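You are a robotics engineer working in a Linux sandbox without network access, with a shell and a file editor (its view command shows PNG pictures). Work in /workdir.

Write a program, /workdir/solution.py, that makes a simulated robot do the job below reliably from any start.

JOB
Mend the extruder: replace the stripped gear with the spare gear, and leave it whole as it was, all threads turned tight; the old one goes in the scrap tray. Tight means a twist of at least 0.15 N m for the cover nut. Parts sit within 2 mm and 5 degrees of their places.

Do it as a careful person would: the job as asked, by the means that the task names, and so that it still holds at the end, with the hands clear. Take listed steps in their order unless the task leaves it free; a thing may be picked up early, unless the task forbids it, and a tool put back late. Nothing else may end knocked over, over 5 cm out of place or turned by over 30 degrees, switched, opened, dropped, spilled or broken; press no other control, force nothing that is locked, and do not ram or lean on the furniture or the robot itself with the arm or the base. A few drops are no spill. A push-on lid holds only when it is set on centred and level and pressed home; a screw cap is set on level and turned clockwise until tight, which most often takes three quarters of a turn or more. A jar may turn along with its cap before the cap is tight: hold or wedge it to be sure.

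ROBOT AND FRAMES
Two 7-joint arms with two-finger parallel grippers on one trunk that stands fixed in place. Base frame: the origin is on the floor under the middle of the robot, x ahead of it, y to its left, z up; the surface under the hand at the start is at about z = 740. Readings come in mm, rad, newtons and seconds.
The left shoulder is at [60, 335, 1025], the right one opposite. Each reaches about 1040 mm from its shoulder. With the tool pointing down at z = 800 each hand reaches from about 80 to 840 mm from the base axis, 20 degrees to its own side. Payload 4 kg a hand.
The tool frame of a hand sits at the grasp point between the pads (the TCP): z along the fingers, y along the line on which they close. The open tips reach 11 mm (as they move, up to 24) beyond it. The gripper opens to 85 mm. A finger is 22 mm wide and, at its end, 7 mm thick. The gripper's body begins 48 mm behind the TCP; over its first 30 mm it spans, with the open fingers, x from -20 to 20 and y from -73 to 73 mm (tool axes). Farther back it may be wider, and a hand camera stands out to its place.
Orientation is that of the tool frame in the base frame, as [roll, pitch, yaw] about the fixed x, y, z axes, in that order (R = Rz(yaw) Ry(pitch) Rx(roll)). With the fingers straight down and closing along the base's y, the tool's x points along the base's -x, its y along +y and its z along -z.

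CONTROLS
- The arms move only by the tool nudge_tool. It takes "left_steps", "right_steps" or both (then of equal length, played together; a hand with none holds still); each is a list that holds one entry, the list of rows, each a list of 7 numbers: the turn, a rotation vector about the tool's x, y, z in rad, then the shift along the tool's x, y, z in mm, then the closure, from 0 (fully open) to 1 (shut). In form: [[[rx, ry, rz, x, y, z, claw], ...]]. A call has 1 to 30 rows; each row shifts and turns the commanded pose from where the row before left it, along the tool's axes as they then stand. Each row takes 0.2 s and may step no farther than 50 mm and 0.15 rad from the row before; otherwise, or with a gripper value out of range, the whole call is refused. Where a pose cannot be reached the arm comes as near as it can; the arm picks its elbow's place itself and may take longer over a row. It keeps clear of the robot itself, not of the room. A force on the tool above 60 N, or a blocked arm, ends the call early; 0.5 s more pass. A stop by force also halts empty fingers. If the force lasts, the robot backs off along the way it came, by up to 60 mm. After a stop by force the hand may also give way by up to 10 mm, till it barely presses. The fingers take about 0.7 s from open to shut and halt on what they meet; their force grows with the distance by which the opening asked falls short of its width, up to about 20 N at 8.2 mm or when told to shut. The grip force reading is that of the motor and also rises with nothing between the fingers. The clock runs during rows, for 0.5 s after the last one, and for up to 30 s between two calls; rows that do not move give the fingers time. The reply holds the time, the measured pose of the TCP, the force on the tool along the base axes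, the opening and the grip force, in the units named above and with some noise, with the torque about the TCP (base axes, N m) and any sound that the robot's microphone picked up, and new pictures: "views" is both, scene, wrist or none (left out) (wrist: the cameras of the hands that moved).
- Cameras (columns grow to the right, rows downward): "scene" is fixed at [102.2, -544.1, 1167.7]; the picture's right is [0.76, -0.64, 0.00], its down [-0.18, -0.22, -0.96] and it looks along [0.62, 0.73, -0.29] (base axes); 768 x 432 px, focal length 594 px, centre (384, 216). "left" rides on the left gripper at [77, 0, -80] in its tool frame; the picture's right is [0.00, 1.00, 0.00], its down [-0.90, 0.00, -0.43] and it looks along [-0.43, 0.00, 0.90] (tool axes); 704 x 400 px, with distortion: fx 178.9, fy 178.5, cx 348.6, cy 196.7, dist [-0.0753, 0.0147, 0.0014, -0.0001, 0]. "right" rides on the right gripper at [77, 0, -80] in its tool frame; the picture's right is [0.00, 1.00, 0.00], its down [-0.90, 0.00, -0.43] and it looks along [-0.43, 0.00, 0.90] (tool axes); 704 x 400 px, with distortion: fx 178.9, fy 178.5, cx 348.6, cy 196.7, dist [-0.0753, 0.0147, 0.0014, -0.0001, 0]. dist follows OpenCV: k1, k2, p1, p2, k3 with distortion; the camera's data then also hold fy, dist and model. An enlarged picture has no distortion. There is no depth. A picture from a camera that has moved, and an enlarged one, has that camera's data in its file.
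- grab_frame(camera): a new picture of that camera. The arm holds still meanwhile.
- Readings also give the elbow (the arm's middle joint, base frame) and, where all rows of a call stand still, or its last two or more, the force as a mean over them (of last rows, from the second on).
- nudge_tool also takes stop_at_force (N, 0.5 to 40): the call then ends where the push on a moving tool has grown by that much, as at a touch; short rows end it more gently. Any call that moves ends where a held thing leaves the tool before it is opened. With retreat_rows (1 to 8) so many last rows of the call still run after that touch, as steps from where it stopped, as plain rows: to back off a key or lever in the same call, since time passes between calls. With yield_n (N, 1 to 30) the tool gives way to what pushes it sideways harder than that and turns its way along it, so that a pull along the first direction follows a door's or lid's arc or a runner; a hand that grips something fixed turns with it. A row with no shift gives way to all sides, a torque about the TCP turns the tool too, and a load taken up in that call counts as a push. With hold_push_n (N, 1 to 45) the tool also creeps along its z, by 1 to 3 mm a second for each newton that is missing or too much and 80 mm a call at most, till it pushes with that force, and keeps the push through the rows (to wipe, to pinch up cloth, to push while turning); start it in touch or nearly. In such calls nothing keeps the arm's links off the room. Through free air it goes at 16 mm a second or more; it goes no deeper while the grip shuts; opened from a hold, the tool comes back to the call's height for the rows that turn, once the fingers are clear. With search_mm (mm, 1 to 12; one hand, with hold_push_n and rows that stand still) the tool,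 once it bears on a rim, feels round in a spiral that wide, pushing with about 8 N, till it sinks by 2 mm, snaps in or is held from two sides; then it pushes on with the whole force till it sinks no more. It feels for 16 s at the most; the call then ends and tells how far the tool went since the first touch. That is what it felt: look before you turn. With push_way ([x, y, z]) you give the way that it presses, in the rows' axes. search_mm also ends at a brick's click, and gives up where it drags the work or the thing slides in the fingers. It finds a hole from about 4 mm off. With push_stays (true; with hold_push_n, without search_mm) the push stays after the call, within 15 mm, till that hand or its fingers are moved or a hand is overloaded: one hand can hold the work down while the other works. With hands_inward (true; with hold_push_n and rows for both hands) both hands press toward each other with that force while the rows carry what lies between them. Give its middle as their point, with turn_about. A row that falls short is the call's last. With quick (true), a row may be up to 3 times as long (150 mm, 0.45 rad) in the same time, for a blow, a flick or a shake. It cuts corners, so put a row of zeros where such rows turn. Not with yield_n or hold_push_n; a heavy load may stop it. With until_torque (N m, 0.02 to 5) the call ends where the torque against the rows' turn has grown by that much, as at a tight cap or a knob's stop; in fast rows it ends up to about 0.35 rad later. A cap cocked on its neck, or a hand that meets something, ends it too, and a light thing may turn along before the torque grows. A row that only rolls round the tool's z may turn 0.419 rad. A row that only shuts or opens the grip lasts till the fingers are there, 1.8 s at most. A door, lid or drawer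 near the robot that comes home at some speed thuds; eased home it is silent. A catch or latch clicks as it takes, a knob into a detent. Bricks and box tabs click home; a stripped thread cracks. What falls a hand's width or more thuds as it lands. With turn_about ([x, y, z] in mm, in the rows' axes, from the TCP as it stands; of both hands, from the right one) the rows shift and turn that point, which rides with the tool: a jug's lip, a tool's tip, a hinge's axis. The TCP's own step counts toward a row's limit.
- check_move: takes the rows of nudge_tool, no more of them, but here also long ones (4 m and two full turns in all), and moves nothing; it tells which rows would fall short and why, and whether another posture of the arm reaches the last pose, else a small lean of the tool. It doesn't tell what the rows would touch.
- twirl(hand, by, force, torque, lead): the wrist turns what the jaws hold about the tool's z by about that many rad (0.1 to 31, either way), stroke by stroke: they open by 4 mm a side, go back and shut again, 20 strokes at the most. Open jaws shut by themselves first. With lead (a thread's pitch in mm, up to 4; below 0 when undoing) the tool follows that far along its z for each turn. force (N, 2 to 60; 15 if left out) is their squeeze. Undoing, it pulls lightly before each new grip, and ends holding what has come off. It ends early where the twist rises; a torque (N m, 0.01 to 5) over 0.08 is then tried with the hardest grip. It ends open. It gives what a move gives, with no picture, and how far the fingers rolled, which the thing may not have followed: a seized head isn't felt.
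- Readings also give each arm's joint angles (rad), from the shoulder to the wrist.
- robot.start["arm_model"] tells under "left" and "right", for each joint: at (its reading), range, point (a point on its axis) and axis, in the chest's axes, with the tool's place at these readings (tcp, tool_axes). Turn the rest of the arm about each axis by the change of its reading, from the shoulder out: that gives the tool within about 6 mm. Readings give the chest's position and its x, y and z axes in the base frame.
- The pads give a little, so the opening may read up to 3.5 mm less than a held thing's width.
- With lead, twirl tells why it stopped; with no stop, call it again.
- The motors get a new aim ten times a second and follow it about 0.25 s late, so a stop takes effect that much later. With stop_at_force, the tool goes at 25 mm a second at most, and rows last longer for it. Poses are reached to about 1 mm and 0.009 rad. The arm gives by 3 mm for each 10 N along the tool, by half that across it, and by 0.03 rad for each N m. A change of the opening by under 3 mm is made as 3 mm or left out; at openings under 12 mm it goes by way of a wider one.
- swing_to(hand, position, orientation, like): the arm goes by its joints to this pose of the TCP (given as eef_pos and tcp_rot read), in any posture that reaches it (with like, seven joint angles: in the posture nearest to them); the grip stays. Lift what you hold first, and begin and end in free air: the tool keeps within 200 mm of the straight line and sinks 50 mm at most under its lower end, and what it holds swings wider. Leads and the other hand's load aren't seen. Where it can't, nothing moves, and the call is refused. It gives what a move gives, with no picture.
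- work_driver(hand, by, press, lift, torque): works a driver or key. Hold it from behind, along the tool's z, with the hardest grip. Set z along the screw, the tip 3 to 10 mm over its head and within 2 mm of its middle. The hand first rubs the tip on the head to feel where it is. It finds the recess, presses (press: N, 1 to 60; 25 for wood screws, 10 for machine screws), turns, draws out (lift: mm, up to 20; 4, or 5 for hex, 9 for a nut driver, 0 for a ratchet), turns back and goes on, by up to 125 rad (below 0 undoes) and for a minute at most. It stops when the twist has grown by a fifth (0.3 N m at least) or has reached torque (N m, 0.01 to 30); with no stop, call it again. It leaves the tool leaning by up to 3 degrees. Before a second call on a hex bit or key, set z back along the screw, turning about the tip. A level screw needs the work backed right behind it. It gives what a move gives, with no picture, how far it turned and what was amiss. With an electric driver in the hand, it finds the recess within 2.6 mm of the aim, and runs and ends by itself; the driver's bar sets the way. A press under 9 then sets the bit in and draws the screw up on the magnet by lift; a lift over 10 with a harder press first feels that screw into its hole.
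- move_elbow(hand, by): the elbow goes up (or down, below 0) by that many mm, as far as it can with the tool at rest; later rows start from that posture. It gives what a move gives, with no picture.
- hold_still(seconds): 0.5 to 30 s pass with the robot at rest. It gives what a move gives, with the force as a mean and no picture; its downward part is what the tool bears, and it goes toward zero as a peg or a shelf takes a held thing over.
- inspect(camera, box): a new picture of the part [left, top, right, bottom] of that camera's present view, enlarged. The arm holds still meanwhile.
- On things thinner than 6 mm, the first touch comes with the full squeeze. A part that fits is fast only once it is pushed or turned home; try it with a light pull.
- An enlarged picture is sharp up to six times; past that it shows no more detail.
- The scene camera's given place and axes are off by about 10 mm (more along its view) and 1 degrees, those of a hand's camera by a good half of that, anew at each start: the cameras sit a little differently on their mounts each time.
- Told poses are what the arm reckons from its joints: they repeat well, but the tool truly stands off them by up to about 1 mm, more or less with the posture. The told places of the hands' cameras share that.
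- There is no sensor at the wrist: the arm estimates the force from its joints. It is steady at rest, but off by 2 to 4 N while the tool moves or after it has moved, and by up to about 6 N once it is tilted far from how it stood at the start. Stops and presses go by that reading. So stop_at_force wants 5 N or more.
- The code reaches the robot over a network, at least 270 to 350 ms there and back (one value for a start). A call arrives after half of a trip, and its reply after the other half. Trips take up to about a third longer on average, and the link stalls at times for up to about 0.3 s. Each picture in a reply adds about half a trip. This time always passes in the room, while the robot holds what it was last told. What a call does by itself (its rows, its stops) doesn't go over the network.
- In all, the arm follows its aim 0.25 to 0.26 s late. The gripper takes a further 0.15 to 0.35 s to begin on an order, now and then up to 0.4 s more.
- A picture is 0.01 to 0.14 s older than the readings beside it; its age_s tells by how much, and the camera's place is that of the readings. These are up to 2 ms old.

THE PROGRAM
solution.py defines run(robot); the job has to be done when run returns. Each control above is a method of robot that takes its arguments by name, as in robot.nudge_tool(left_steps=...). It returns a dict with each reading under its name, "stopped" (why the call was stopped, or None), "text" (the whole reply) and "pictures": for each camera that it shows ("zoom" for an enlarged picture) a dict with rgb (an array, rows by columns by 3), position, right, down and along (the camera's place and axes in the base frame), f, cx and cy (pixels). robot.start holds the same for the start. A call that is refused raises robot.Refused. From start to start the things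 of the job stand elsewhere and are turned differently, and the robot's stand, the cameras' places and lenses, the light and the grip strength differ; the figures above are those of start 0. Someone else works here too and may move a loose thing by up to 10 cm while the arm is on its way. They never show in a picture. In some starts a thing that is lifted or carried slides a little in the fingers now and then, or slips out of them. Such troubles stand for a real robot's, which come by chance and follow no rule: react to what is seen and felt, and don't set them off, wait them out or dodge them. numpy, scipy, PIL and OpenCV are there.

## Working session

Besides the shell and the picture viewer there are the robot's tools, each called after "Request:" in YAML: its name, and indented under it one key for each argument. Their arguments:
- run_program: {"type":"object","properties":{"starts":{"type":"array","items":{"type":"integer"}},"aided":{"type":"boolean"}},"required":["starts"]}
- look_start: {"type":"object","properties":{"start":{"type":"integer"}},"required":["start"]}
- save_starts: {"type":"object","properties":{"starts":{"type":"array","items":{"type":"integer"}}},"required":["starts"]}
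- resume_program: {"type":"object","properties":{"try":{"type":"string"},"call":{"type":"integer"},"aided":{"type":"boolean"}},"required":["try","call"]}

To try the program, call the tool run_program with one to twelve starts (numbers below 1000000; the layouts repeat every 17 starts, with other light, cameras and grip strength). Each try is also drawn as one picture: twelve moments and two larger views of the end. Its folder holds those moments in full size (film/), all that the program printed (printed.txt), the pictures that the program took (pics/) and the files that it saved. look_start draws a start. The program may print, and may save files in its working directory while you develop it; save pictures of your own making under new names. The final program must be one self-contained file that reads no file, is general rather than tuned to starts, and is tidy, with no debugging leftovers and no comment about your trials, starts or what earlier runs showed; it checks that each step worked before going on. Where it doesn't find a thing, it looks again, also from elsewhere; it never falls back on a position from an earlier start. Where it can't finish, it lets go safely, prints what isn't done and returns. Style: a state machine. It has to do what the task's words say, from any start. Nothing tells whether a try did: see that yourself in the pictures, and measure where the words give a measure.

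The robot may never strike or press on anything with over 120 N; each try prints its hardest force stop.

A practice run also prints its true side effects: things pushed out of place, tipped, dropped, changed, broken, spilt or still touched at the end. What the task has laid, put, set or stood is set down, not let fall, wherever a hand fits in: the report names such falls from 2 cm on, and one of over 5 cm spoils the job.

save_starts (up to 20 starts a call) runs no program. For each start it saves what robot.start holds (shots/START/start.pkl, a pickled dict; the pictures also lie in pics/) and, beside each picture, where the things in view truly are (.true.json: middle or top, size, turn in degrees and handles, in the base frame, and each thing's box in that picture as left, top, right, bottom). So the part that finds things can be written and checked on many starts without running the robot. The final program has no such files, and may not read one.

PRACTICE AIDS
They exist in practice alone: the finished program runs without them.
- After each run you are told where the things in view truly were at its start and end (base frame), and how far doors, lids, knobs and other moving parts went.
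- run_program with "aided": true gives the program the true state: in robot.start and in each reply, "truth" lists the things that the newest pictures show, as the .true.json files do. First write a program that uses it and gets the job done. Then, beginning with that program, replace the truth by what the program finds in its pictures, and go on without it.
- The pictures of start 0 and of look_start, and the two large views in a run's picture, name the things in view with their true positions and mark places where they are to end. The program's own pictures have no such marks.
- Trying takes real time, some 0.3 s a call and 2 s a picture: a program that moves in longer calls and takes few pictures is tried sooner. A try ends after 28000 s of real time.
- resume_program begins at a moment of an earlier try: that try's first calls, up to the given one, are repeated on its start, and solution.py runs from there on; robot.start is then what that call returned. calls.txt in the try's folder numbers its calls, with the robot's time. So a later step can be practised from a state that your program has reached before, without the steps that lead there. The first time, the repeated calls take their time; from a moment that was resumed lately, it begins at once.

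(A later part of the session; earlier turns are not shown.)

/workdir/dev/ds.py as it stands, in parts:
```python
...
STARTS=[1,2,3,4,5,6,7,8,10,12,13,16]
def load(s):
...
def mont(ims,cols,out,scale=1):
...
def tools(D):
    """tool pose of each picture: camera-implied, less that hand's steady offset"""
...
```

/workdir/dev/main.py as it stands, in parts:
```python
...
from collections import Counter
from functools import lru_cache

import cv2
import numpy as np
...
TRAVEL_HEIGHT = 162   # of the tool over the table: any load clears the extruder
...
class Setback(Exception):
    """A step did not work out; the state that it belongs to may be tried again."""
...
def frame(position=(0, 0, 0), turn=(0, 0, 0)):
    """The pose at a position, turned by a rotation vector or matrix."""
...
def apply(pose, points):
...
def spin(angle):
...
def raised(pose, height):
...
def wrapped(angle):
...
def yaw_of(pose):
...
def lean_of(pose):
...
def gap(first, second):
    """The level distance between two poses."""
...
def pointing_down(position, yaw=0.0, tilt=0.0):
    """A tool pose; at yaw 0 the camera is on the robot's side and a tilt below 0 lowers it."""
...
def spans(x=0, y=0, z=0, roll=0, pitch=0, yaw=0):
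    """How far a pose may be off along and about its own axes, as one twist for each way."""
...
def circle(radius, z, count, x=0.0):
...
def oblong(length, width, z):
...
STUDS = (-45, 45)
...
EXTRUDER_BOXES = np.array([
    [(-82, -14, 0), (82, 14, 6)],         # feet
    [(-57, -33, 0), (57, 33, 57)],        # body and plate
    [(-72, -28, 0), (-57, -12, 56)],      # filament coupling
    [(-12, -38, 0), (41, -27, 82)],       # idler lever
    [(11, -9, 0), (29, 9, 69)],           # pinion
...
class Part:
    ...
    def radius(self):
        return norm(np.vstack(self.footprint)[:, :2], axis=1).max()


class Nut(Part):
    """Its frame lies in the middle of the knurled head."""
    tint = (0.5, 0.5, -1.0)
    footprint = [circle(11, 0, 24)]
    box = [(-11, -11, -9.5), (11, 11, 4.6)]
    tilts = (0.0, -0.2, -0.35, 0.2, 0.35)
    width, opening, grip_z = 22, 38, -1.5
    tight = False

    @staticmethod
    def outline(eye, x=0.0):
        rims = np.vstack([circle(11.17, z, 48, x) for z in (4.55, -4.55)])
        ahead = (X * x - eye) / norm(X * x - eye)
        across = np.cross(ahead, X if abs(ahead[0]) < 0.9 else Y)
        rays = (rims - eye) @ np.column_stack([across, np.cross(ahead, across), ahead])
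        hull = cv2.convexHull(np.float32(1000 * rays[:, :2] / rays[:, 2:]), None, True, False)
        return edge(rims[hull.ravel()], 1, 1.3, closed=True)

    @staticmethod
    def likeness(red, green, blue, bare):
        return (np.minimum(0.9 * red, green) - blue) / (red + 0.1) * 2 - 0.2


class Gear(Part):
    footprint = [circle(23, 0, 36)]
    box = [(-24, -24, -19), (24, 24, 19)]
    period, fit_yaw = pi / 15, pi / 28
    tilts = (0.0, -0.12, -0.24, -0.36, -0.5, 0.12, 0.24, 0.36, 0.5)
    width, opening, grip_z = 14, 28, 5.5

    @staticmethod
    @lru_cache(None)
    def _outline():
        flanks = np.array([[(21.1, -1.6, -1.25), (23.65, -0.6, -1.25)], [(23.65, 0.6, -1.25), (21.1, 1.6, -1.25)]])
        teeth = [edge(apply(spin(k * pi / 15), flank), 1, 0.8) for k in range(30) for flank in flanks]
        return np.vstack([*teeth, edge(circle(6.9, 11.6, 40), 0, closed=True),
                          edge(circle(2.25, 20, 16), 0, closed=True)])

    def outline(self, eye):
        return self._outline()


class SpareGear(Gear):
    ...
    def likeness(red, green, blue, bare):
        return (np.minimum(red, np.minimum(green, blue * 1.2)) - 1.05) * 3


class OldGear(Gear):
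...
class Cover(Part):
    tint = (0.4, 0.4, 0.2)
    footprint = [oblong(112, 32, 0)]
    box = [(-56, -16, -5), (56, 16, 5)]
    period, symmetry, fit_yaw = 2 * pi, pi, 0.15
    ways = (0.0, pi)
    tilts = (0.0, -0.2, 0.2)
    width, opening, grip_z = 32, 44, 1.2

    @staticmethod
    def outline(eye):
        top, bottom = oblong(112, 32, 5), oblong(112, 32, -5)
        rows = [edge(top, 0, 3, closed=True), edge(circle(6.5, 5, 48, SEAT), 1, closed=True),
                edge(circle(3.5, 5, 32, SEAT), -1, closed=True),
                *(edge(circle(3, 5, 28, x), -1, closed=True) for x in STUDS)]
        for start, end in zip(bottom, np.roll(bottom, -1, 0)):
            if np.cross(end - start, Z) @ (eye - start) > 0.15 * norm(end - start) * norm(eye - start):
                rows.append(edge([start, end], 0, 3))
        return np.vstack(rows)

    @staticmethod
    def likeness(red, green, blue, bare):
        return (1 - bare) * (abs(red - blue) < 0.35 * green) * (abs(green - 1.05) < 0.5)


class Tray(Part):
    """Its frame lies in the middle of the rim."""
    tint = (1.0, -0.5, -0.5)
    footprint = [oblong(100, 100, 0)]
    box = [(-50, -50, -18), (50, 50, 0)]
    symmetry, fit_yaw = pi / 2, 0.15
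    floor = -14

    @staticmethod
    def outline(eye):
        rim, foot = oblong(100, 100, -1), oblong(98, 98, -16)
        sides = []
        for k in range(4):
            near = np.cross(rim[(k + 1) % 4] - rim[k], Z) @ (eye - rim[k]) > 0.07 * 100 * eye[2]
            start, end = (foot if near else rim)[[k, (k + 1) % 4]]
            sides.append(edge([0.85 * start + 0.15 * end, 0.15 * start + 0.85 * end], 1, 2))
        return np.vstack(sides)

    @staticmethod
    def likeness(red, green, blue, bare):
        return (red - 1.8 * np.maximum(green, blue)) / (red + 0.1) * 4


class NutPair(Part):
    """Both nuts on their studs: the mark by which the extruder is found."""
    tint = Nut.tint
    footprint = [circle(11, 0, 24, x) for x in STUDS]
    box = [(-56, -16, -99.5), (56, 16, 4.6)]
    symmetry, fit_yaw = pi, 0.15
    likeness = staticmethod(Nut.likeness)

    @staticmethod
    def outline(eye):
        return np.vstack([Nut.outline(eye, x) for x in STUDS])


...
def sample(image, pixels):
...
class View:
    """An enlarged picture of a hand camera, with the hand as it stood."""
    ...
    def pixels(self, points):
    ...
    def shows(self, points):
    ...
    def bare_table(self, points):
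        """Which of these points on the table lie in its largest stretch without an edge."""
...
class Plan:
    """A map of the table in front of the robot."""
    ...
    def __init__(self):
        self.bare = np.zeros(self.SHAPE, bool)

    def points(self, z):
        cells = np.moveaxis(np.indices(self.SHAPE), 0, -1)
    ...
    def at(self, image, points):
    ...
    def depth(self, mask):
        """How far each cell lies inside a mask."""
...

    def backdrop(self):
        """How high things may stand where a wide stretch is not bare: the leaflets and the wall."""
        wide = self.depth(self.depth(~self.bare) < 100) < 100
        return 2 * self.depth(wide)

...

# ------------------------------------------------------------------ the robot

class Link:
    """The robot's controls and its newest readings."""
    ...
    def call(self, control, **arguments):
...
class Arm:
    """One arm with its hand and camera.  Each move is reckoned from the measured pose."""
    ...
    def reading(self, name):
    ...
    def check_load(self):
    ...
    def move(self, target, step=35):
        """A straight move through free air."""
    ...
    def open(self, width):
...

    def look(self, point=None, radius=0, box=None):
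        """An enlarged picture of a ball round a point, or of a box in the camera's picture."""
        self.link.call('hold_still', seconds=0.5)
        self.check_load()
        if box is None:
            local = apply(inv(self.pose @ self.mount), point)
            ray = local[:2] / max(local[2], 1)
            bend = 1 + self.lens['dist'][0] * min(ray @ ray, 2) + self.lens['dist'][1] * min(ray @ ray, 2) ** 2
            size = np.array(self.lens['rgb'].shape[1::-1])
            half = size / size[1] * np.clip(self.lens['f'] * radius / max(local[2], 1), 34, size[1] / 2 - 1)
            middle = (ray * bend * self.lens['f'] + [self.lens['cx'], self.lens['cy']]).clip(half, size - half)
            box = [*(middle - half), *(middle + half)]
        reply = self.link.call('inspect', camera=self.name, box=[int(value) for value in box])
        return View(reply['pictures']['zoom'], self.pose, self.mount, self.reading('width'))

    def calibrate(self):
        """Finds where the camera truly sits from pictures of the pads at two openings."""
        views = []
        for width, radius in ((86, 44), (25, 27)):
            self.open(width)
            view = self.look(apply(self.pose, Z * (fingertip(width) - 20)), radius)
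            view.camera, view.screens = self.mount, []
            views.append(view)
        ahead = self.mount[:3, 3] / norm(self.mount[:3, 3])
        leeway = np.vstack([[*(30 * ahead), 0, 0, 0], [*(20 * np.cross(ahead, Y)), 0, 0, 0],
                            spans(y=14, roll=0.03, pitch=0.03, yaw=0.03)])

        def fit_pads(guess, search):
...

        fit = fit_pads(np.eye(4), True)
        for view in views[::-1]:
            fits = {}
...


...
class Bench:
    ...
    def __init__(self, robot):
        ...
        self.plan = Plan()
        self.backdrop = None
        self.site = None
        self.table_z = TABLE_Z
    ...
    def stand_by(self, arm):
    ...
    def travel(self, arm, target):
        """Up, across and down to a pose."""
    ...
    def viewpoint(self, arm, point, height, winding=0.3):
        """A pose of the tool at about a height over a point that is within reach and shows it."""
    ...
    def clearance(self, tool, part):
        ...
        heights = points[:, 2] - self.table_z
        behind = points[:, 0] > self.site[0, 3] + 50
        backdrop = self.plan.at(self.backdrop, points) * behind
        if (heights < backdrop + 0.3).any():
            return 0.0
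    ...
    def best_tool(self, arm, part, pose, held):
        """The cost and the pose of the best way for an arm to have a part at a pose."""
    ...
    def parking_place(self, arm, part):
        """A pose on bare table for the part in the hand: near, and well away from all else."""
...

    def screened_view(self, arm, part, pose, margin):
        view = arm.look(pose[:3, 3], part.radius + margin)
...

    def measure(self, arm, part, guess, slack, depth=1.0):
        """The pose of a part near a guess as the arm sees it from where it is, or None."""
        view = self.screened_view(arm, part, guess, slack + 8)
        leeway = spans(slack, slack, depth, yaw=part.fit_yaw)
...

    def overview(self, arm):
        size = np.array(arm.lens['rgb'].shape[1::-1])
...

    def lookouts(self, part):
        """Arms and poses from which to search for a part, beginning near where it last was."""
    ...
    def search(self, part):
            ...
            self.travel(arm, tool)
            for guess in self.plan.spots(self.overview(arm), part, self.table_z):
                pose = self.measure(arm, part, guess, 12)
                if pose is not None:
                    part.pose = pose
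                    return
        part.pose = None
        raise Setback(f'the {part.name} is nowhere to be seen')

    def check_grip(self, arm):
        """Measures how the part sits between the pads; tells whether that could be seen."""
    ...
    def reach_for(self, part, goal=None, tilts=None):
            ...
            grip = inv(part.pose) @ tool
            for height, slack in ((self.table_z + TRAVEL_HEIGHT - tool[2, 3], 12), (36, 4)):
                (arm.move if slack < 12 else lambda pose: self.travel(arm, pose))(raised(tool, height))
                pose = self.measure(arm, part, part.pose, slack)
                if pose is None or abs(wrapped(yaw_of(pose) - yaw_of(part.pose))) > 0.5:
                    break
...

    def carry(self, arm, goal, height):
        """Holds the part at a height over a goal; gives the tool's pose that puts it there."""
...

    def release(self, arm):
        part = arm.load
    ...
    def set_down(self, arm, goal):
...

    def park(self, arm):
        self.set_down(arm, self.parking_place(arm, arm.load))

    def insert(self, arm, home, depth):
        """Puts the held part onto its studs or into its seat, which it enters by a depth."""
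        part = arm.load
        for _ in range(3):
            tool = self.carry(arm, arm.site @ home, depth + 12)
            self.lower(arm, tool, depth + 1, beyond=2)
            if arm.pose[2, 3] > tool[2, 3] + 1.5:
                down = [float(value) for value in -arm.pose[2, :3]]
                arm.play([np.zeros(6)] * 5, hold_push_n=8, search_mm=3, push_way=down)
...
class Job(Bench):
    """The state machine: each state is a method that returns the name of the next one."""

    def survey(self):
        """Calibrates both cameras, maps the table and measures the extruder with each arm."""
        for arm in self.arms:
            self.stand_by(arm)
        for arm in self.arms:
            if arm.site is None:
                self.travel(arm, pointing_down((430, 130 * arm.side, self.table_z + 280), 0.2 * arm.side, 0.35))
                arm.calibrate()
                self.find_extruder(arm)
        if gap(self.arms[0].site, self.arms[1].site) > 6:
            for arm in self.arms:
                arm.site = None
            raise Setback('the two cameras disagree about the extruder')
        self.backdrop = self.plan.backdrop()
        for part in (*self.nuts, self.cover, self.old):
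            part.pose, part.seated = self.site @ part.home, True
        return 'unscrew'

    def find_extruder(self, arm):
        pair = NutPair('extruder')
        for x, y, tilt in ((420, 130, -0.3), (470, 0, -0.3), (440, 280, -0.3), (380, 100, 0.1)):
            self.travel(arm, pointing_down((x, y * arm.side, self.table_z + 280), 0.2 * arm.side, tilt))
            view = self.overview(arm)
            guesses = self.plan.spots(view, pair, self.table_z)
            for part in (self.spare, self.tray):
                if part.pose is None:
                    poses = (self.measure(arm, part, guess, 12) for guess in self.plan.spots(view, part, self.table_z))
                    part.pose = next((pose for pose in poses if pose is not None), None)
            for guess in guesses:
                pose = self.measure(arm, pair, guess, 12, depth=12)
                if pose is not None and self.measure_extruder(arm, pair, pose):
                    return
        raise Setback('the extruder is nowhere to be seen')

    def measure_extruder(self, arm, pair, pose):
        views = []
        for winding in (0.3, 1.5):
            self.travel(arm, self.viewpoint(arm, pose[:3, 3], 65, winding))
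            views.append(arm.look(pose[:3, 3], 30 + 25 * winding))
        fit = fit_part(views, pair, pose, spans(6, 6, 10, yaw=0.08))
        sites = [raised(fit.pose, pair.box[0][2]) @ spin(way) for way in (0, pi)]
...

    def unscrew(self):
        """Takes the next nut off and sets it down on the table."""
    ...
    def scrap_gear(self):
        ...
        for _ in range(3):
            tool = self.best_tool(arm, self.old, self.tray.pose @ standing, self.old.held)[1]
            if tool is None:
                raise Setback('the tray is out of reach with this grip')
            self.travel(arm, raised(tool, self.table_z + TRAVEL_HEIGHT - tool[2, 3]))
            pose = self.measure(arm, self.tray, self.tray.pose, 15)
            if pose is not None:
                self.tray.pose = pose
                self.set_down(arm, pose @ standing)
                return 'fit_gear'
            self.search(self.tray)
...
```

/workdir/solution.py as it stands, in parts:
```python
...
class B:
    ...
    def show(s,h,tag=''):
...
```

View /workdir/start0/pics/000_scene.png

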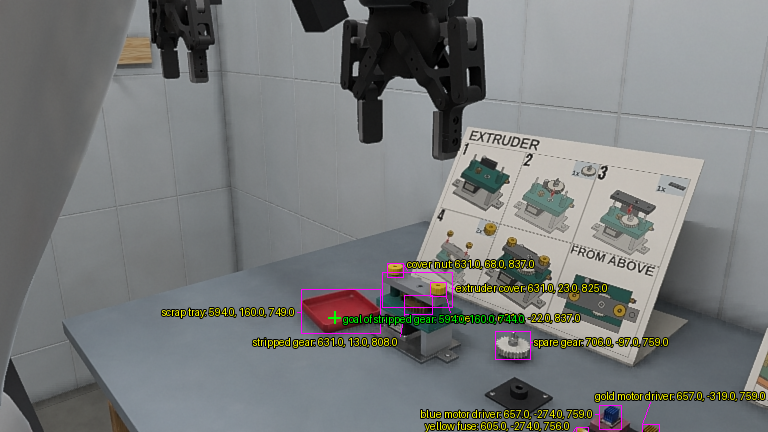

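View /workdir/runs/013_start6/pics/019_zoom.png

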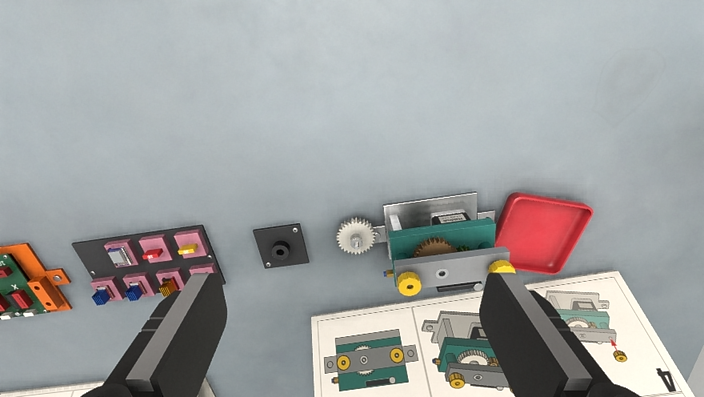

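```bash
cd /workdir/dev && cat > patch1.py <<'EOF'
import re
s=open('main.py').read()
def sub(a,b,cnt=1):
    global s
    assert s.count(a)>=1,a
    assert cnt!=1 or s.count(a)==1,a
    s=s.replace(a,b)
def between(a,b,new):
    global s
    i=s.index(a); j=s.index(b,i)
    s=s[:i]+new+s[j:]
between("    def backdrop(self):","# ------------------------------------------------------------------ the robot",'''    def chart(self, view, table_z):
        """Enters where a view shows bare table, taking no heed of specks and thin lines."""
        points = self.points(table_z)
        bare = self.depth(self.depth(~view.bare_table(points)) < 5) >= 5
        self.bare = np.where(self.depth(view.shows(points)) > 8, bare, self.bare)

    def find_backdrop(self, front):
        """Wide stretches at the back that are not bare hold things that lean away, like the leaflets."""
        wide = self.depth(self.depth(~self.bare) < 100) < 100
        self.backdrop = 2 * self.depth(wide) * (self.points(0)[..., 0] > front)

    def spots(self, view, part, table_z, height):
        """Poses at a height over the table at which a view seems to show a part, the likeliest first."""
        bare = view.bare_table(self.points(table_z))
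        if not bare.any():
            return []
        points = self.points(table_z + height)
        colours = sample(view.rgb, view.pixels(points))
        colours /= np.median(sample(view.rgb, view.pixels(self.points(table_z)))[bare])
        like = part.likeness(*np.moveaxis(colours, -1, 0), bare).clip(0, 1) * view.shows(points)
        size = int(part.radius / self.CELL) + 8
        yaws = np.arange(0, part.symmetry - 0.01, pi / 18) if part.symmetry else [0.0]
        scores = []
        for yaw in yaws:
            shape = np.zeros((2 * size + 1, 2 * size + 1), np.uint8)
            corners = apply(spin(yaw), part.footprint)[:, 1::-1] / self.CELL + size
            cv2.fillPoly(shape, [np.int32(np.rint(corners))], 1)
            distance = self.depth(shape == 0)
            rim = (distance > 4) & (distance < 12)
            scores.append(cv2.filter2D(np.float32(like), -1, shape / shape.sum() - rim / rim.sum()))
        best, poses = np.max(scores, 0) * (self.backdrop < 20), []
        while best.max() > 0.2 and len(poses) < 5:
            cell = np.unravel_index(best.argmax(), self.SHAPE)
            poses.append(frame(points[cell], Z * yaws[np.argmax(scores, 0)[cell]]))
            best[norm(points - points[cell], axis=2) < 1.5 * part.radius] = 0
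        return poses


''')
sub("""        self.bare = np.zeros(self.SHAPE, bool)
""","""        self.bare = np.zeros(self.SHAPE, bool)
        self.backdrop = np.zeros(self.SHAPE)      # how high things may stand
""")
sub("return norm(np.vstack(self.footprint)[:, :2], axis=1).max()","return norm(self.footprint[:, :2], axis=1).max()")
sub("footprint = [circle(11, 0, 24)]","footprint = circle(11, 0, 24)")
sub("footprint = [circle(23, 0, 36)]","footprint = circle(23, 0, 36)")
sub("footprint = [oblong(112, 32, 0)]","footprint = oblong(112, 32, 0)")
sub("footprint = [oblong(100, 100, 0)]","footprint = oblong(100, 100, 0)")
sub("""    footprint = [circle(11, 0, 24, x) for x in STUDS]
    box = [(-56, -16, -99.5), (56, 16, 4.6)]
    symmetry, fit_yaw = pi, 0.15
    likeness = staticmethod(Nut.likeness)
""","""    footprint = oblong(112, 22, 0)
    fit_yaw = 0.15
""")
sub("        self.backdrop = None\n","")
sub("""        behind = points[:, 0] > self.site[0, 3] + 50
        backdrop = self.plan.at(self.backdrop, points) * behind
        if (heights < backdrop + 0.3).any():""","""        if (heights < self.plan.at(self.plan.backdrop, points) + 0.3).any():""")
open('main.py','w').write(s)
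EOF
python3 patch1.py && cat > t1.py <<'EOF'
from ds import *
import main as m, time
np.set_printoptions(precision=1,suppress=True,linewidth=190)
M=pickle.load(open('mounts3.pkl','rb')); ims=[]
for s in STARTS:
    st,D=load(s); tools(D)
    d=[d for d in D if d['tag']=='overAz'][0]
    v=m.View(d['pic'],d['tool'],M[s,d['hand']],d['width']); P=m.Plan(); t=time.time()
    tr={t['name']:t['centre'][:2] for t in st['truth']+d['truth'] if 'centre' in t}
    out=[]
    S=P.spots(v,m.Nut(''),740,99.5); out.append([ (p[:2,3]-tr['extruder cover']).round().astype(int).tolist() for p in S])
    site=m.frame((*tr['extruder cover'],740),m.Z*np.pi/2); v.screens.append((site,m.EXTRUDER_BOXES))
    P.chart(v,740); P.find_backdrop(site[0,3]+70)
    for part,n in ((m.SpareGear(''),'spare gear'),(m.Tray(''),'scrap tray'),(m.Cover(''),None),(m.Nut(''),None),(m.OldGear(''),None)):
        S=P.spots(v,part,740,-part.box[0][2]); out.append([ (p[:2,3]-tr.get(n,0)).round().astype(int).tolist() for p in S])
    print(s,out,'%.1f'%(time.time()-t))
    im=m.sample(v.rgb,v.pixels(P.points(740))).astype(np.uint8); im[P.bare,1]=200; im[P.backdrop>0,0]=200
    ims.append(im)
mont(ims,4,'m.png',.9)
EOF
python3 t1.py
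```

```text
1 [[[1, 46], [-1, -46], [141, -46], [133, 16], [181, 86]], [[-1, -1], [147, 61], [87, 439]], [[-3, -2]], [[540, -48], [636, -430], [596, -222], [500, 52], [624, 50]], [[648, -4], [650, -130], [616, -434], [560, -384], [634, 6]], []] 3.0
2 [[[1, 44], [1, -46], [139, -90], [135, -150], [-31, -262]], [[0, 1]], [[-3, -3]], [[568, 84], [694, -518], [582, -134], [610, -16], [892, 322]], [[718, -70], [718, -196], [670, -484], [614, -436], [706, -208]], []] 3.0
3 [[[1, 44], [-1, -46], [59, -148], [79, -90], [-99, -386]], [[-1, -2], [99, -284], [123, -314]], [[-3, -3]], [[636, -88], [616, 134], [778, 336], [646, 28], [746, 164]], [[662, -390]], []] 3.0
4 [[[1, -44], [-103, -396], [-45, -400]], [[0, 0], [92, 84], [84, -220], [80, 464]], [[-13, 9]], [[884, -410], [636, -38], [900, -128], [664, 114], [796, -212]], [[788, -60], [664, -328], [776, -48], [772, -66]], []] 3.0
5 [[[1, 44], [1, -46], [145, -94], [141, -32], [-31, -274]], [[-1, -1], [99, 45], [63, 423]], [[-3, -3]], [[844, 338], [590, -50], [570, 132], [596, -138], [694, -260]], [[716, -130], [714, -6], [668, -436], [612, -386], [710, -146]], []] 3.0
6 [[[1, -46], [157, 0], [103, -128], [101, -66], [-91, -400]], [[117, 322], [143, -70]], [[-4, -2]], [[592, 6], [598, 124], [640, -124], [782, -202], [846, -380]], [[668, -382], [614, -334], [700, 72]], []] 3.1
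7 [[[-1, -44], [-1, 46], [173, 98], [117, 32], [113, -26]], [[-1, 0], [319, -76], [317, 140], [347, -98], [311, 64]], [[-5, -1]], [[530, 498], [540, 94], [524, 280], [712, 276], [738, 4]], [[648, -2], [648, 130], [556, -228]], []] 2.9
8 [[[-1, -46], [-89, -404], [-71, -248]], [[61, -149]], [[-5, -2]], [[870, 316], [588, 8], [600, -108], [688, -492], [590, 104]], [[612, -332], [714, -76]], []] 3.0
10 [[[1, 45], [-45, 1]], [[-2, 0], [290, 102], [294, 6]], [[-2, -1]], [[632, 40], [732, 104], [408, 448], [848, 254], [650, 488]], [[782, 68]], []] 2.9
12 [[[3, 46], [3, -44], [-99, -388], [-41, -396]], [[1, 0], [329, -344], [283, -182], [289, -216]], [[-1, -1]], [[606, -116], [624, 130], [892, -406], [664, -434], [544, -28]], [[788, -4], [788, -128], [770, -128], [772, -10], [776, 8]], []] 3.1
13 [[[1, -46], [-103, -402], [-45, -404]], [[0, -1], [396, -111], [358, 291], [376, -303]], [[-13, 9]], [[636, -16], [860, 198], [596, -136], [672, 126], [888, -216]], [[786, -62], [774, -76]], []] 3.0
16 [[[1, 47], [1, -45], [183, 89], [101, -33], [115, 25]], [[0, 0]], [[-3, -3]], [[522, 132], [540, -96], [796, 338], [636, -510], [638, -422]], [[648, -2], [652, -128], [616, -434], [562, -386], [632, 4]], []] 3.2
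```

View /workdir/dev/m.png

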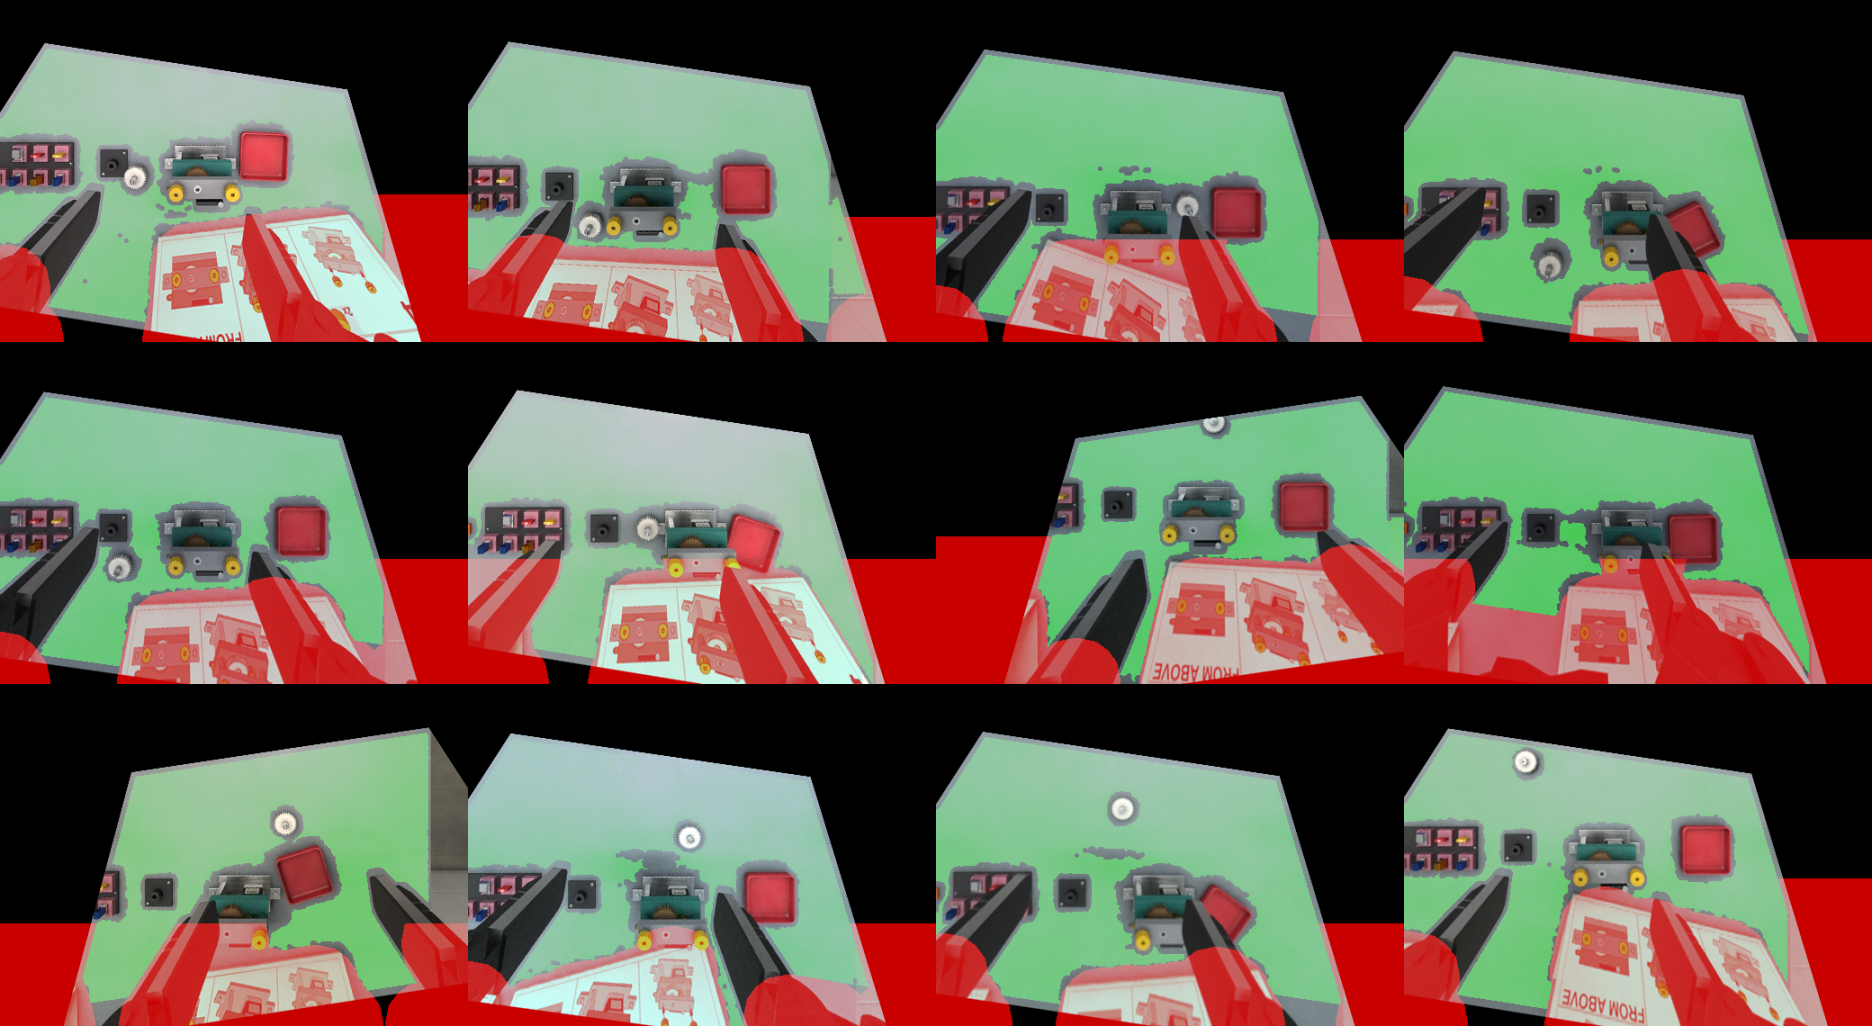

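```bash
cd /workdir/dev && cat > t2.py <<'EOF'
from ds import *
import main as m, time
np.set_printoptions(precision=2,suppress=True,linewidth=190)
M=pickle.load(open('mounts3.pkl','rb')); ims=[]
for s in STARTS:
    st,D=load(s); tools(D)
    tr={t['name']:t['centre'] for d in [st]+D for t in (d['truth'] or []) if 'centre' in t}
    out=[]
    for tag in ('overAz','spare','view0'):
        d=[d for d in D if d['tag']==tag][0]
        v=m.View(d['pic'],d['tool'],M[s,d['hand']],d['width']); P=m.Plan()
        pts=P.points(740); bare=v.bare_table(pts); col=m.sample(v.rgb,v.pixels(pts))
        if tag=='view0':
            p=np.array(tr['extruder cover'])+np.array([[[x,y,5] for x in (-10,0,10) for y in (10,15,20,25,-25)]]); out.append(np.median(m.sample(v.rgb,v.pixels(p))[0],0)/white); continue
        c=np.array(tr['spare gear']); p=(c+m.circle(15,-1,24))[None]
        near=bare&(np.linalg.norm(pts-c,axis=2)<90)
        if tag=='overAz': white=np.median(col[bare],0); out.append(white)
        if near.any(): out.append(np.median(m.sample(v.rgb,v.pixels(p))[0],0)/np.median(col[near],0))
    print(s,*out)
EOF
python3 t2.py
```

```text
1 [162.67 165.71 172.22] [1.67 1.55 1.43] [1.78 1.65 1.52] [1.   0.97 0.95]
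2 [145.01 155.75 160.79] [1.78 1.63 1.49] [1.72 1.58 1.46] [0.94 0.9  0.88]
3 [116.91 126.69 136.46] [1.64 1.51 1.39] [1.92 1.78 1.63] [0.99 0.95 0.93]
4 [113.35 121.   126.62] [1.73 1.59 1.46] [1.78 1.64 1.5 ] [1.06 1.   0.98]
5 [128.94 139.   149.47] [1.78 1.63 1.49] [1.72 1.58 1.45] [1.09 1.05 1.02]
6 [172.28 180.23 182.9 ] [1.24 1.15 1.06] [1.75 1.61 1.49] [0.87 0.83 0.82]
7 [113.7  130.16 137.79] [1.67 1.51 1.41] [1.79 1.63 1.51] [1.05 1.   0.98]
8 [104.   113.48 123.  ] [1.76 1.62 1.53] [0.94 0.89 0.88]
10 [138.87 142.83 140.  ] [1.66 1.56 1.44] [1.66 1.54 1.42] [0.93 0.88 0.87]
12 [153.74 172.11 181.24] [1.57 1.42 1.34] [1.66 1.52 1.41] [0.84 0.81 0.8 ]
13 [134.36 147.29 151.81] [1.63 1.52 1.43] [1.66 1.53 1.41] [0.98 0.93 0.91]
16 [144.94 154.44 157.01] [1.63 1.52 1.42] [1.64 1.5  1.39] [0.96 0.91 0.9 ]
```

```bash
cd /workdir/dev && cat > ed.py <<'EOF'
class Ed:
    def __init__(s,path='main.py'): s.path=path; s.s=open(path).read()
    def sub(s,a,b):
        assert s.s.count(a)==1,(s.s.count(a),a)
        s.s=s.s.replace(a,b)
    def between(s,a,b,new):
        assert s.s.count(a)==1,(s.s.count(a),a)
        i=s.s.index(a); j=s.s.index(b,i+1)
        s.s=s.s[:i]+new+s.s[j:]
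    def save(s): open(s.path,'w').write(s.s); compile(s.s,s.path,'exec')
EOF
cat > patch2.py <<'EOF'
from ed import Ed
e=Ed()
e.sub("return (np.minimum(red, np.minimum(green, blue * 1.2)) - 1.05) * 3","return np.minimum(5 * (green - 0.98), 2 - abs(red / (blue + 0.01) - 1.17) / 0.06)")
e.sub("""        bare = view.bare_table(self.points(table_z))
        if not bare.any():
            return []
        points = self.points(table_z + height)
        colours = sample(view.rgb, view.pixels(points))
        colours /= np.median(sample(view.rgb, view.pixels(self.points(table_z)))[bare])
""","""        points = self.points(table_z + height)
        bare = view.bare_table(points)
        if not bare.any():
            return []
        colours = sample(view.rgb, view.pixels(points))
        colours /= np.median(colours[bare], 0)
""")
e.sub("from functools import lru_cache\n","from functools import lru_cache\nfrom itertools import combinations\n")
e.between("    def screened_view(self","    def measure(self",'''    def look(self, arm, point=None, radius=0, extruder=True):
        """A view that knows what the hand's load and the extruder hide; a wide one if no point is given."""
        view = arm.look(point, radius)
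        if extruder and arm.site is not None:
            view.screens.append((arm.site, EXTRUDER_BOXES))
        if arm.load:
            view.screens.append((view.tool @ arm.load.held, [arm.load.box]))
        return view

''')
e.sub("view = self.screened_view(arm, part, guess, slack + 8)","view = self.look(arm, guess[:3, 3], part.radius + slack + 8, extruder=not part.seated)")
e.between("    def overview(self","    def lookouts(self","")
e.sub("""            for guess in self.plan.spots(self.overview(arm), part, self.table_z):
                pose = self.measure(arm, part, guess, 12)
                if pose is not None:
                    part.pose = pose
                    return
        part.pose = None
        raise Setback(f'the {part.name} is nowhere to be seen')
""","""            view = self.look(arm)
            self.plan.chart(view, self.table_z)
            if self.spot(arm, view, part):
                return
        part.pose = None
        raise Setback(f'the {part.name} is nowhere to be seen')

    def spot(self, arm, view, part):
        \"\"\"Takes a closer look wherever a wide view seems to show a part; tells whether it is there.\"\"\"
        for guess in self.plan.spots(view, part, self.table_z, -part.box[0][2]):
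            pose = self.measure(arm, part, guess, 12)
            if pose is not None:
                part.pose = pose
                return True
        return False
""")
e.between("    def look(self, point=None, radius=0, box=None):","    def calibrate(self",'''    def look(self, point=None, radius=0):
        """An enlarged picture of a ball round a point, or else a wide one."""
        self.link.call('hold_still', seconds=0.5)
        self.check_load()
        size = np.array(self.lens['rgb'].shape[1::-1])
        middle, half = size * [0.5, 0.34], size * 0.34
        if point is not None:
            local = apply(inv(self.pose @ self.mount), point)
            ray = local[:2] / max(local[2], 1)
            bend = np.polyval([*self.lens['dist'][1::-1], 1], min(ray @ ray, 2))
            half = size / size[1] * np.clip(self.lens['f'] * radius / max(local[2], 1), 34, size[1] / 2 - 1)
            middle = (ray * bend * self.lens['f'] + [self.lens['cx'], self.lens['cy']]).clip(half, size - half)
        box = [int(value) for value in (*(middle - half), *(middle + half))]
        reply = self.link.call('inspect', camera=self.name, box=box)
        return View(reply['pictures']['zoom'], self.pose, self.mount, self.reading('width'))

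''')
e.between("    def survey(self","    def unscrew(self",'''    def survey(self):
        """Calibrates both cameras, measures the extruder with each and maps the table."""
        self.active = None
        for arm in self.arms:
            self.stand_by(arm)
        for arm in self.arms:
            self.travel(arm, pointing_down((430, 130 * arm.side, self.table_z + 280), 0.2 * arm.side, 0.35))
            arm.calibrate()
            self.find_extruder(arm)
            self.map_table(arm)
        if gap(self.arms[0].site, self.arms[1].site) > 6:
            raise Setback('the two cameras disagree about the extruder')
        self.plan.find_backdrop(self.site[0, 3] + 70)
        for part in (*self.nuts, self.cover, self.old):
            part.pose, part.seated = self.site @ part.home, True
        return 'unscrew'

    def find_extruder(self, arm):
        """Looks for two nuts that stand as far apart as the studs."""
        nut, pair = self.nuts[0], NutPair('extruder')
        arm.site = None
        for x, y, tilt in ((420, 100, -0.35), (470, 0, -0.35), (440, 250, -0.35), (380, 100, 0.1)):
            self.travel(arm, pointing_down((x, y * arm.side, self.table_z + 280), 0.2 * arm.side, tilt))
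            spots = self.plan.spots(self.look(arm), nut, self.table_z, nut.home[2, 3])
            for first, second in combinations(spots, 2):
                if abs(gap(first, second) - np.ptp(STUDS)) < 9:
                    dx, dy = (second - first)[:2, 3]
                    pose = self.measure(arm, pair, (first + second) / 2 @ spin(np.arctan2(dy, dx)), 10, depth=10)
                    if pose is not None and self.measure_extruder(arm, pair, pose):
                        return
        raise Setback('the extruder is nowhere to be seen')

    def measure_extruder(self, arm, pair, pose):
        """Two close views give the studs' places and height, and the side on which the gear sits."""
        views = []
        for winding in (1.5, 0.3):
            self.travel(arm, self.viewpoint(arm, pose[:3, 3], 65, winding))
            views.append(arm.look(pose[:3, 3], 30 + 25 * winding))
        fit = fit_part(views, pair, pose, spans(6, 6, 10, yaw=0.08))
        if fit.quality < 0.6:
            return False
        sites = [raised(fit.pose, -self.nuts[0].home[2, 3]) @ spin(way) for way in (0, pi)]
        self.site = arm.site = max(
            sites, key=lambda site: fit_part(views, self.cover, site @ self.cover.home, spans(1, 1, 1)).quality)
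        self.table_z = self.site[2, 3]
        return True

    def map_table(self, arm):
        """Charts the table on an arm's side, and notes the spare gear and the tray if they show."""
        for shift, height in (((70, 70), 220), ((-130, 110), 280)):
            point = self.site[:3, 3] + [shift[0], shift[1] * arm.side, 0]
            self.travel(arm, self.viewpoint(arm, point, height))
            view = self.look(arm)
            self.plan.chart(view, self.table_z)
            for part in (self.spare, self.tray):
                if part.pose is None:
                    self.spot(arm, view, part)

''')
e.sub("""    def park(self, arm):
        self.set_down(arm, self.parking_place(arm, arm.load))
""","""    def park(self, arm):
        \"\"\"Sets the held part down on a stretch of table that is seen to be bare.\"\"\"
        part = arm.load
        for _ in range(4):
            goal = self.parking_place(arm, part)
            self.hover(arm, goal)
            self.plan.chart(self.look(arm), self.table_z)
            if self.plan.at(self.plan.depth(self.plan.bare), goal[:3, 3]) > part.radius + 15:
                return self.set_down(arm, goal)
        raise Setback(f'there is no room for the {part.name}')
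""")
e.between("    def carry(self","    def release(self",'''    def hover(self, arm, goal, height=None):
        """Holds the part over a goal; gives that goal, turned as far as the part allows to suit the arm."""
        part = arm.load
        tool = self.best_tool(arm, part, goal, part.held)[1]
        if tool is None:
            raise Setback(f'the {part.name} cannot be put in place with this grip')
        self.travel(arm, raised(tool, height or self.table_z + TRAVEL_HEIGHT - tool[2, 3]))
        return tool @ part.held

    def carry(self, arm, goal, height):
        """Brings the part near its goal and looks how it is held; gives the tool's pose at the goal."""
        goal = self.hover(arm, goal, height)
        self.check_grip(arm)
        return goal @ inv(arm.load.held)

''')
e.sub("""            tool = self.best_tool(arm, self.old, self.tray.pose @ standing, self.old.held)[1]
            if tool is None:
                raise Setback('the tray is out of reach with this grip')
            self.travel(arm, raised(tool, self.table_z + TRAVEL_HEIGHT - tool[2, 3]))
""","""            self.hover(arm, self.tray.pose @ standing)
""")
e.sub("""            for height, slack in ((self.table_z + TRAVEL_HEIGHT - tool[2, 3], 12), (36, 4)):
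                (arm.move if slack < 12 else lambda pose: self.travel(arm, pose))(raised(tool, height))
                pose = self.measure(arm, part, part.pose, slack)
""","""            self.travel(arm, raised(tool, self.table_z + TRAVEL_HEIGHT - tool[2, 3]))
            for slack in (12, 4):
                if slack < 12:
                    arm.move(raised(tool, 36))
                pose = self.measure(arm, part, part.pose, slack)
""")
e.save()
EOF
python3 patch2.py && python3 t1.py | cut -c1-140
cat > dbg.py <<'EOF'


# ------------------------------------------------------------------ debugging
import sys, time, pickle, traceback
np.set_printoptions(precision=1, suppress=True, linewidth=200)
_LOG = open('log.txt', 'w'); _N = [0]; _TRUTH = {}; _VIEWS = []
def log(*a):
    print(*a, file=_LOG, flush=True)
def pstr(p):
    return 'None' if p is None else '%s y%.1f l%.1f' % (p[:3, 3].round(1), np.degrees(yaw_of(p)), np.degrees(lean_of(p)))
def _stack():
    f = sys._getframe(2); out = []
    while f:
        n = f.f_code.co_name
        if n == 'run': break
        if not n.startswith(('_', '<')) and n not in ('play', 'call'): out.append(n)
        f = f.f_back
    return '>'.join(out[::-1])
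_call0 = Link.call
def _call(self, control, **k):
    _N[0] += 1
    r = _call0(self, control, **k)
    h = k.get('hand') or k.get('camera') or ('left' if 'left_steps' in k else 'right' if 'right_steps' in k else None)
    if control == 'inspect':
        for t in r.get('truth') or []:
            if 'centre' in t and any(n in t['name'] for n in ('nut', 'gear', 'cover', 'tray')) and 'stand' not in t['name']:
                key = (t['name'], tuple(np.round(t['centre'], 0)), round(t['yaw']), round(t['tilt']))
                if key not in _TRUTH:
                    _TRUTH[key] = 1
                    log('      TRUTH', t['name'], t['centre'], 'yaw', t['yaw'], 'tilt', t['tilt'])
        self.truth = r.get('truth') or []
    elif h:
        opts = {a: b for a, b in k.items() if not a.endswith('steps') and a != 'hand'}
        log('%d t%.0f %s %s %s' % (_N[0], r['clock'], h[0], _stack(), opts or ''), r[h + '_eef_pos'], 'y%.2f' % wrapped(r[h + '_tcp_rot'][2] + pi), 'F', r[h + '_contact_force'], 'Tz', r[h + '_ft_torque'][2], 'w', r[h + '_width'], r[h + '_gripper_force'], r['stopped'] or '',
            ' | '.join(l for l in r['text'].split('\n') if not l.startswith(('left_', 'right_', 'chest', 'clock')))[:260] if control == 'twirl' or 'search_mm' in k or 'sound' in r['text'] or 'heard' in r['text'] else '')
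    return r
Link.call = _call
_look0 = Arm.look
def _look(self, *a, **k):
    v = _look0(self, *a, **k); v.n = _N[0]; v.truth = self.link.truth; v.hand = self.name
    _VIEWS.append(dict(n=v.n, tool=v.tool, mount=self.mount, width=v.width, f=v.focal, c=v.centre, hand=self.name, where=_stack(), truth=v.truth, site=self.site,
                       load=self.load and (self.load.name, self.load.held)))
    return v
Arm.look = _look
_fit0 = fit_part
def fit_part(views, part, guess, leeway):
    f = _fit0(views, part, guess, leeway); p = f.pose
    v = views[-1]; names = {'cover': 'extruder cover', 'extruder': 'extruder cover'}
    c = [t for t in v.truth if t['name'] == names.get(part.name, part.name) and 'centre' in t]
    err = ''
    if c:
        t = min(c, key=lambda t: norm(np.array(t['centre']) - p[:3, 3]))
        dz = {'cover nut': 2.5, 'scrap tray': 9, 'extruder': 14.5}.get(part.name, 0)
        err = 'err %s tyaw %.1f ttilt %.1f' % ((p[:3, 3] - t['centre'] - Z * dz).round(1), t['yaw'], t['tilt'])
    log('   %d FIT %s %s q%.2f' % (v.n, _stack().split('>')[-1], part.name, f.quality), pstr(p), 'moved', (p[:3, 3] - guess[:3, 3]).round(1), err)
    for d in _VIEWS:
        if d['n'] == v.n: d.setdefault('fits', []).append((part.name, guess, leeway, p, f.quality))
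    return f
_spots0 = Plan.spots
def _spots(self, view, part, *a):
    s = _spots0(self, view, part, *a); log('   %d SPOTS' % view.n, part.name, [p[:2, 3].round().astype(int).tolist() for p in s]); return s
Plan.spots = _spots
_init0 = Setback.__init__
def _init(self, m): log('!!! SETBACK', m); Exception.__init__(self, m)
Setback.__init__ = _init
def run(robot):
    job = Job(robot); t = time.process_time()
    try:
        job.run()
    except Exception:
        log(traceback.format_exc()); print(traceback.format_exc()[-700:])
    pickle.dump(dict(views=_VIEWS, bare=np.packbits(job.plan.bare), backdrop=np.uint8(job.plan.backdrop.clip(0, 255))), open('dbg.pkl', 'wb'))
    print('clock', job.link.readings['clock'], 'calls', _N[0], 'pics', len(_VIEWS), 'cpu %.0f' % (time.process_time() - t))
EOF
cat > mk.sh <<'EOF'
#!/bin/sh
cd /workdir; cat dev/main.py dev/dbg.py > solution.py; python3 -m py_compile solution.py && python3 -m pyflakes dev/main.py 2>/dev/null; rm -rf __pycache__
EOF
chmod +x mk.sh; ./mk.sh; cat /workdir/runs/013_start1/calls.txt | head -8
```

```text
1 [[[1, 46], [-1, -46], [141, -46], [133, 16], [181, 86]], [[-1, 1], [139, 69], [89, 449]], [[-3, -2]], [[538, -48], [500, 52], [592, -222],
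2 [[[1, 44], [1, -46], [139, -90], [135, -150], [-31, -262]], [[0, 1]], [[-3, -3]], [[566, 80], [582, -132], [606, -16], [884, 320], [566, -
3 [[[1, 44], [-1, -46], [59, -148], [79, -90], [-99, -386]], [[-1, 0], [97, -284], [123, -314]], [[-3, -3]], [[632, -88], [614, 132], [778, 
4 [[[1, -44], [-103, -396]], [[0, 0], [92, 84], [84, -220], [80, 464]], [[-13, 9]], [[632, -38], [880, -418], [660, 96], [860, 240], [894, -
5 [[[1, 44], [1, -46], [141, -32], [145, -94], [-31, -274]], [[-1, -1], [99, 45], [61, 417], [191, 9]], [[-3, -3]], [[842, 338], [582, -84],
6 [[[1, -46], [157, 0], [103, -128], [101, -66], [143, 184]], [[135, -62], [-1, 0], [117, 322]], [[-4, -2]], [[590, 6], [598, 122], [600, -1
7 [[[-1, -44], [-1, 46], [173, 98], [113, -24], [117, 34]], [[-1, 0], [317, -74], [345, -96], [317, 140], [311, 64]], [[-5, -1]], [[530, 492
8 [[[-1, -46], [-89, -404], [-71, -248]], [[59, -147]], [[-5, -2]], [[582, -28], [588, 98], [606, -142], [870, 316], [778, -154]], [[612, -3
10 [[[1, 45]], [[-2, 0], [290, 102], [294, 6], [282, 68]], [[-2, -1]], [[632, 40], [402, 444], [730, 104], [650, 482], [746, 490]], [[782, 6
12 [[[3, 46], [3, -44], [-99, -388]], [[1, 0], [329, -344], [283, -182], [289, -216]], [[-3, -1]], [[622, 128], [602, -118], [884, -390], [6
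13 [[[1, -46], [-103, -402]], [[0, -1], [396, -111], [358, 291], [376, -303]], [[-13, 9]], [[632, -16], [860, 198], [668, 122], [594, -136],
16 [[[1, 47], [1, -45], [183, 89], [101, -33], [115, 25]], [[0, 2], [308, 108], [510, 58]], [[-3, -1]], [[794, 338], [522, 128], [540, -96],
1 1.9 s nudge_tool
2 3.5 s nudge_tool
3 3.9 s inspect
4 5.9 s nudge_tool
5 6.2 s inspect
6 8.1 s nudge_tool
7 10.6 s nudge_tool
8 11.0 s grab_frame
```

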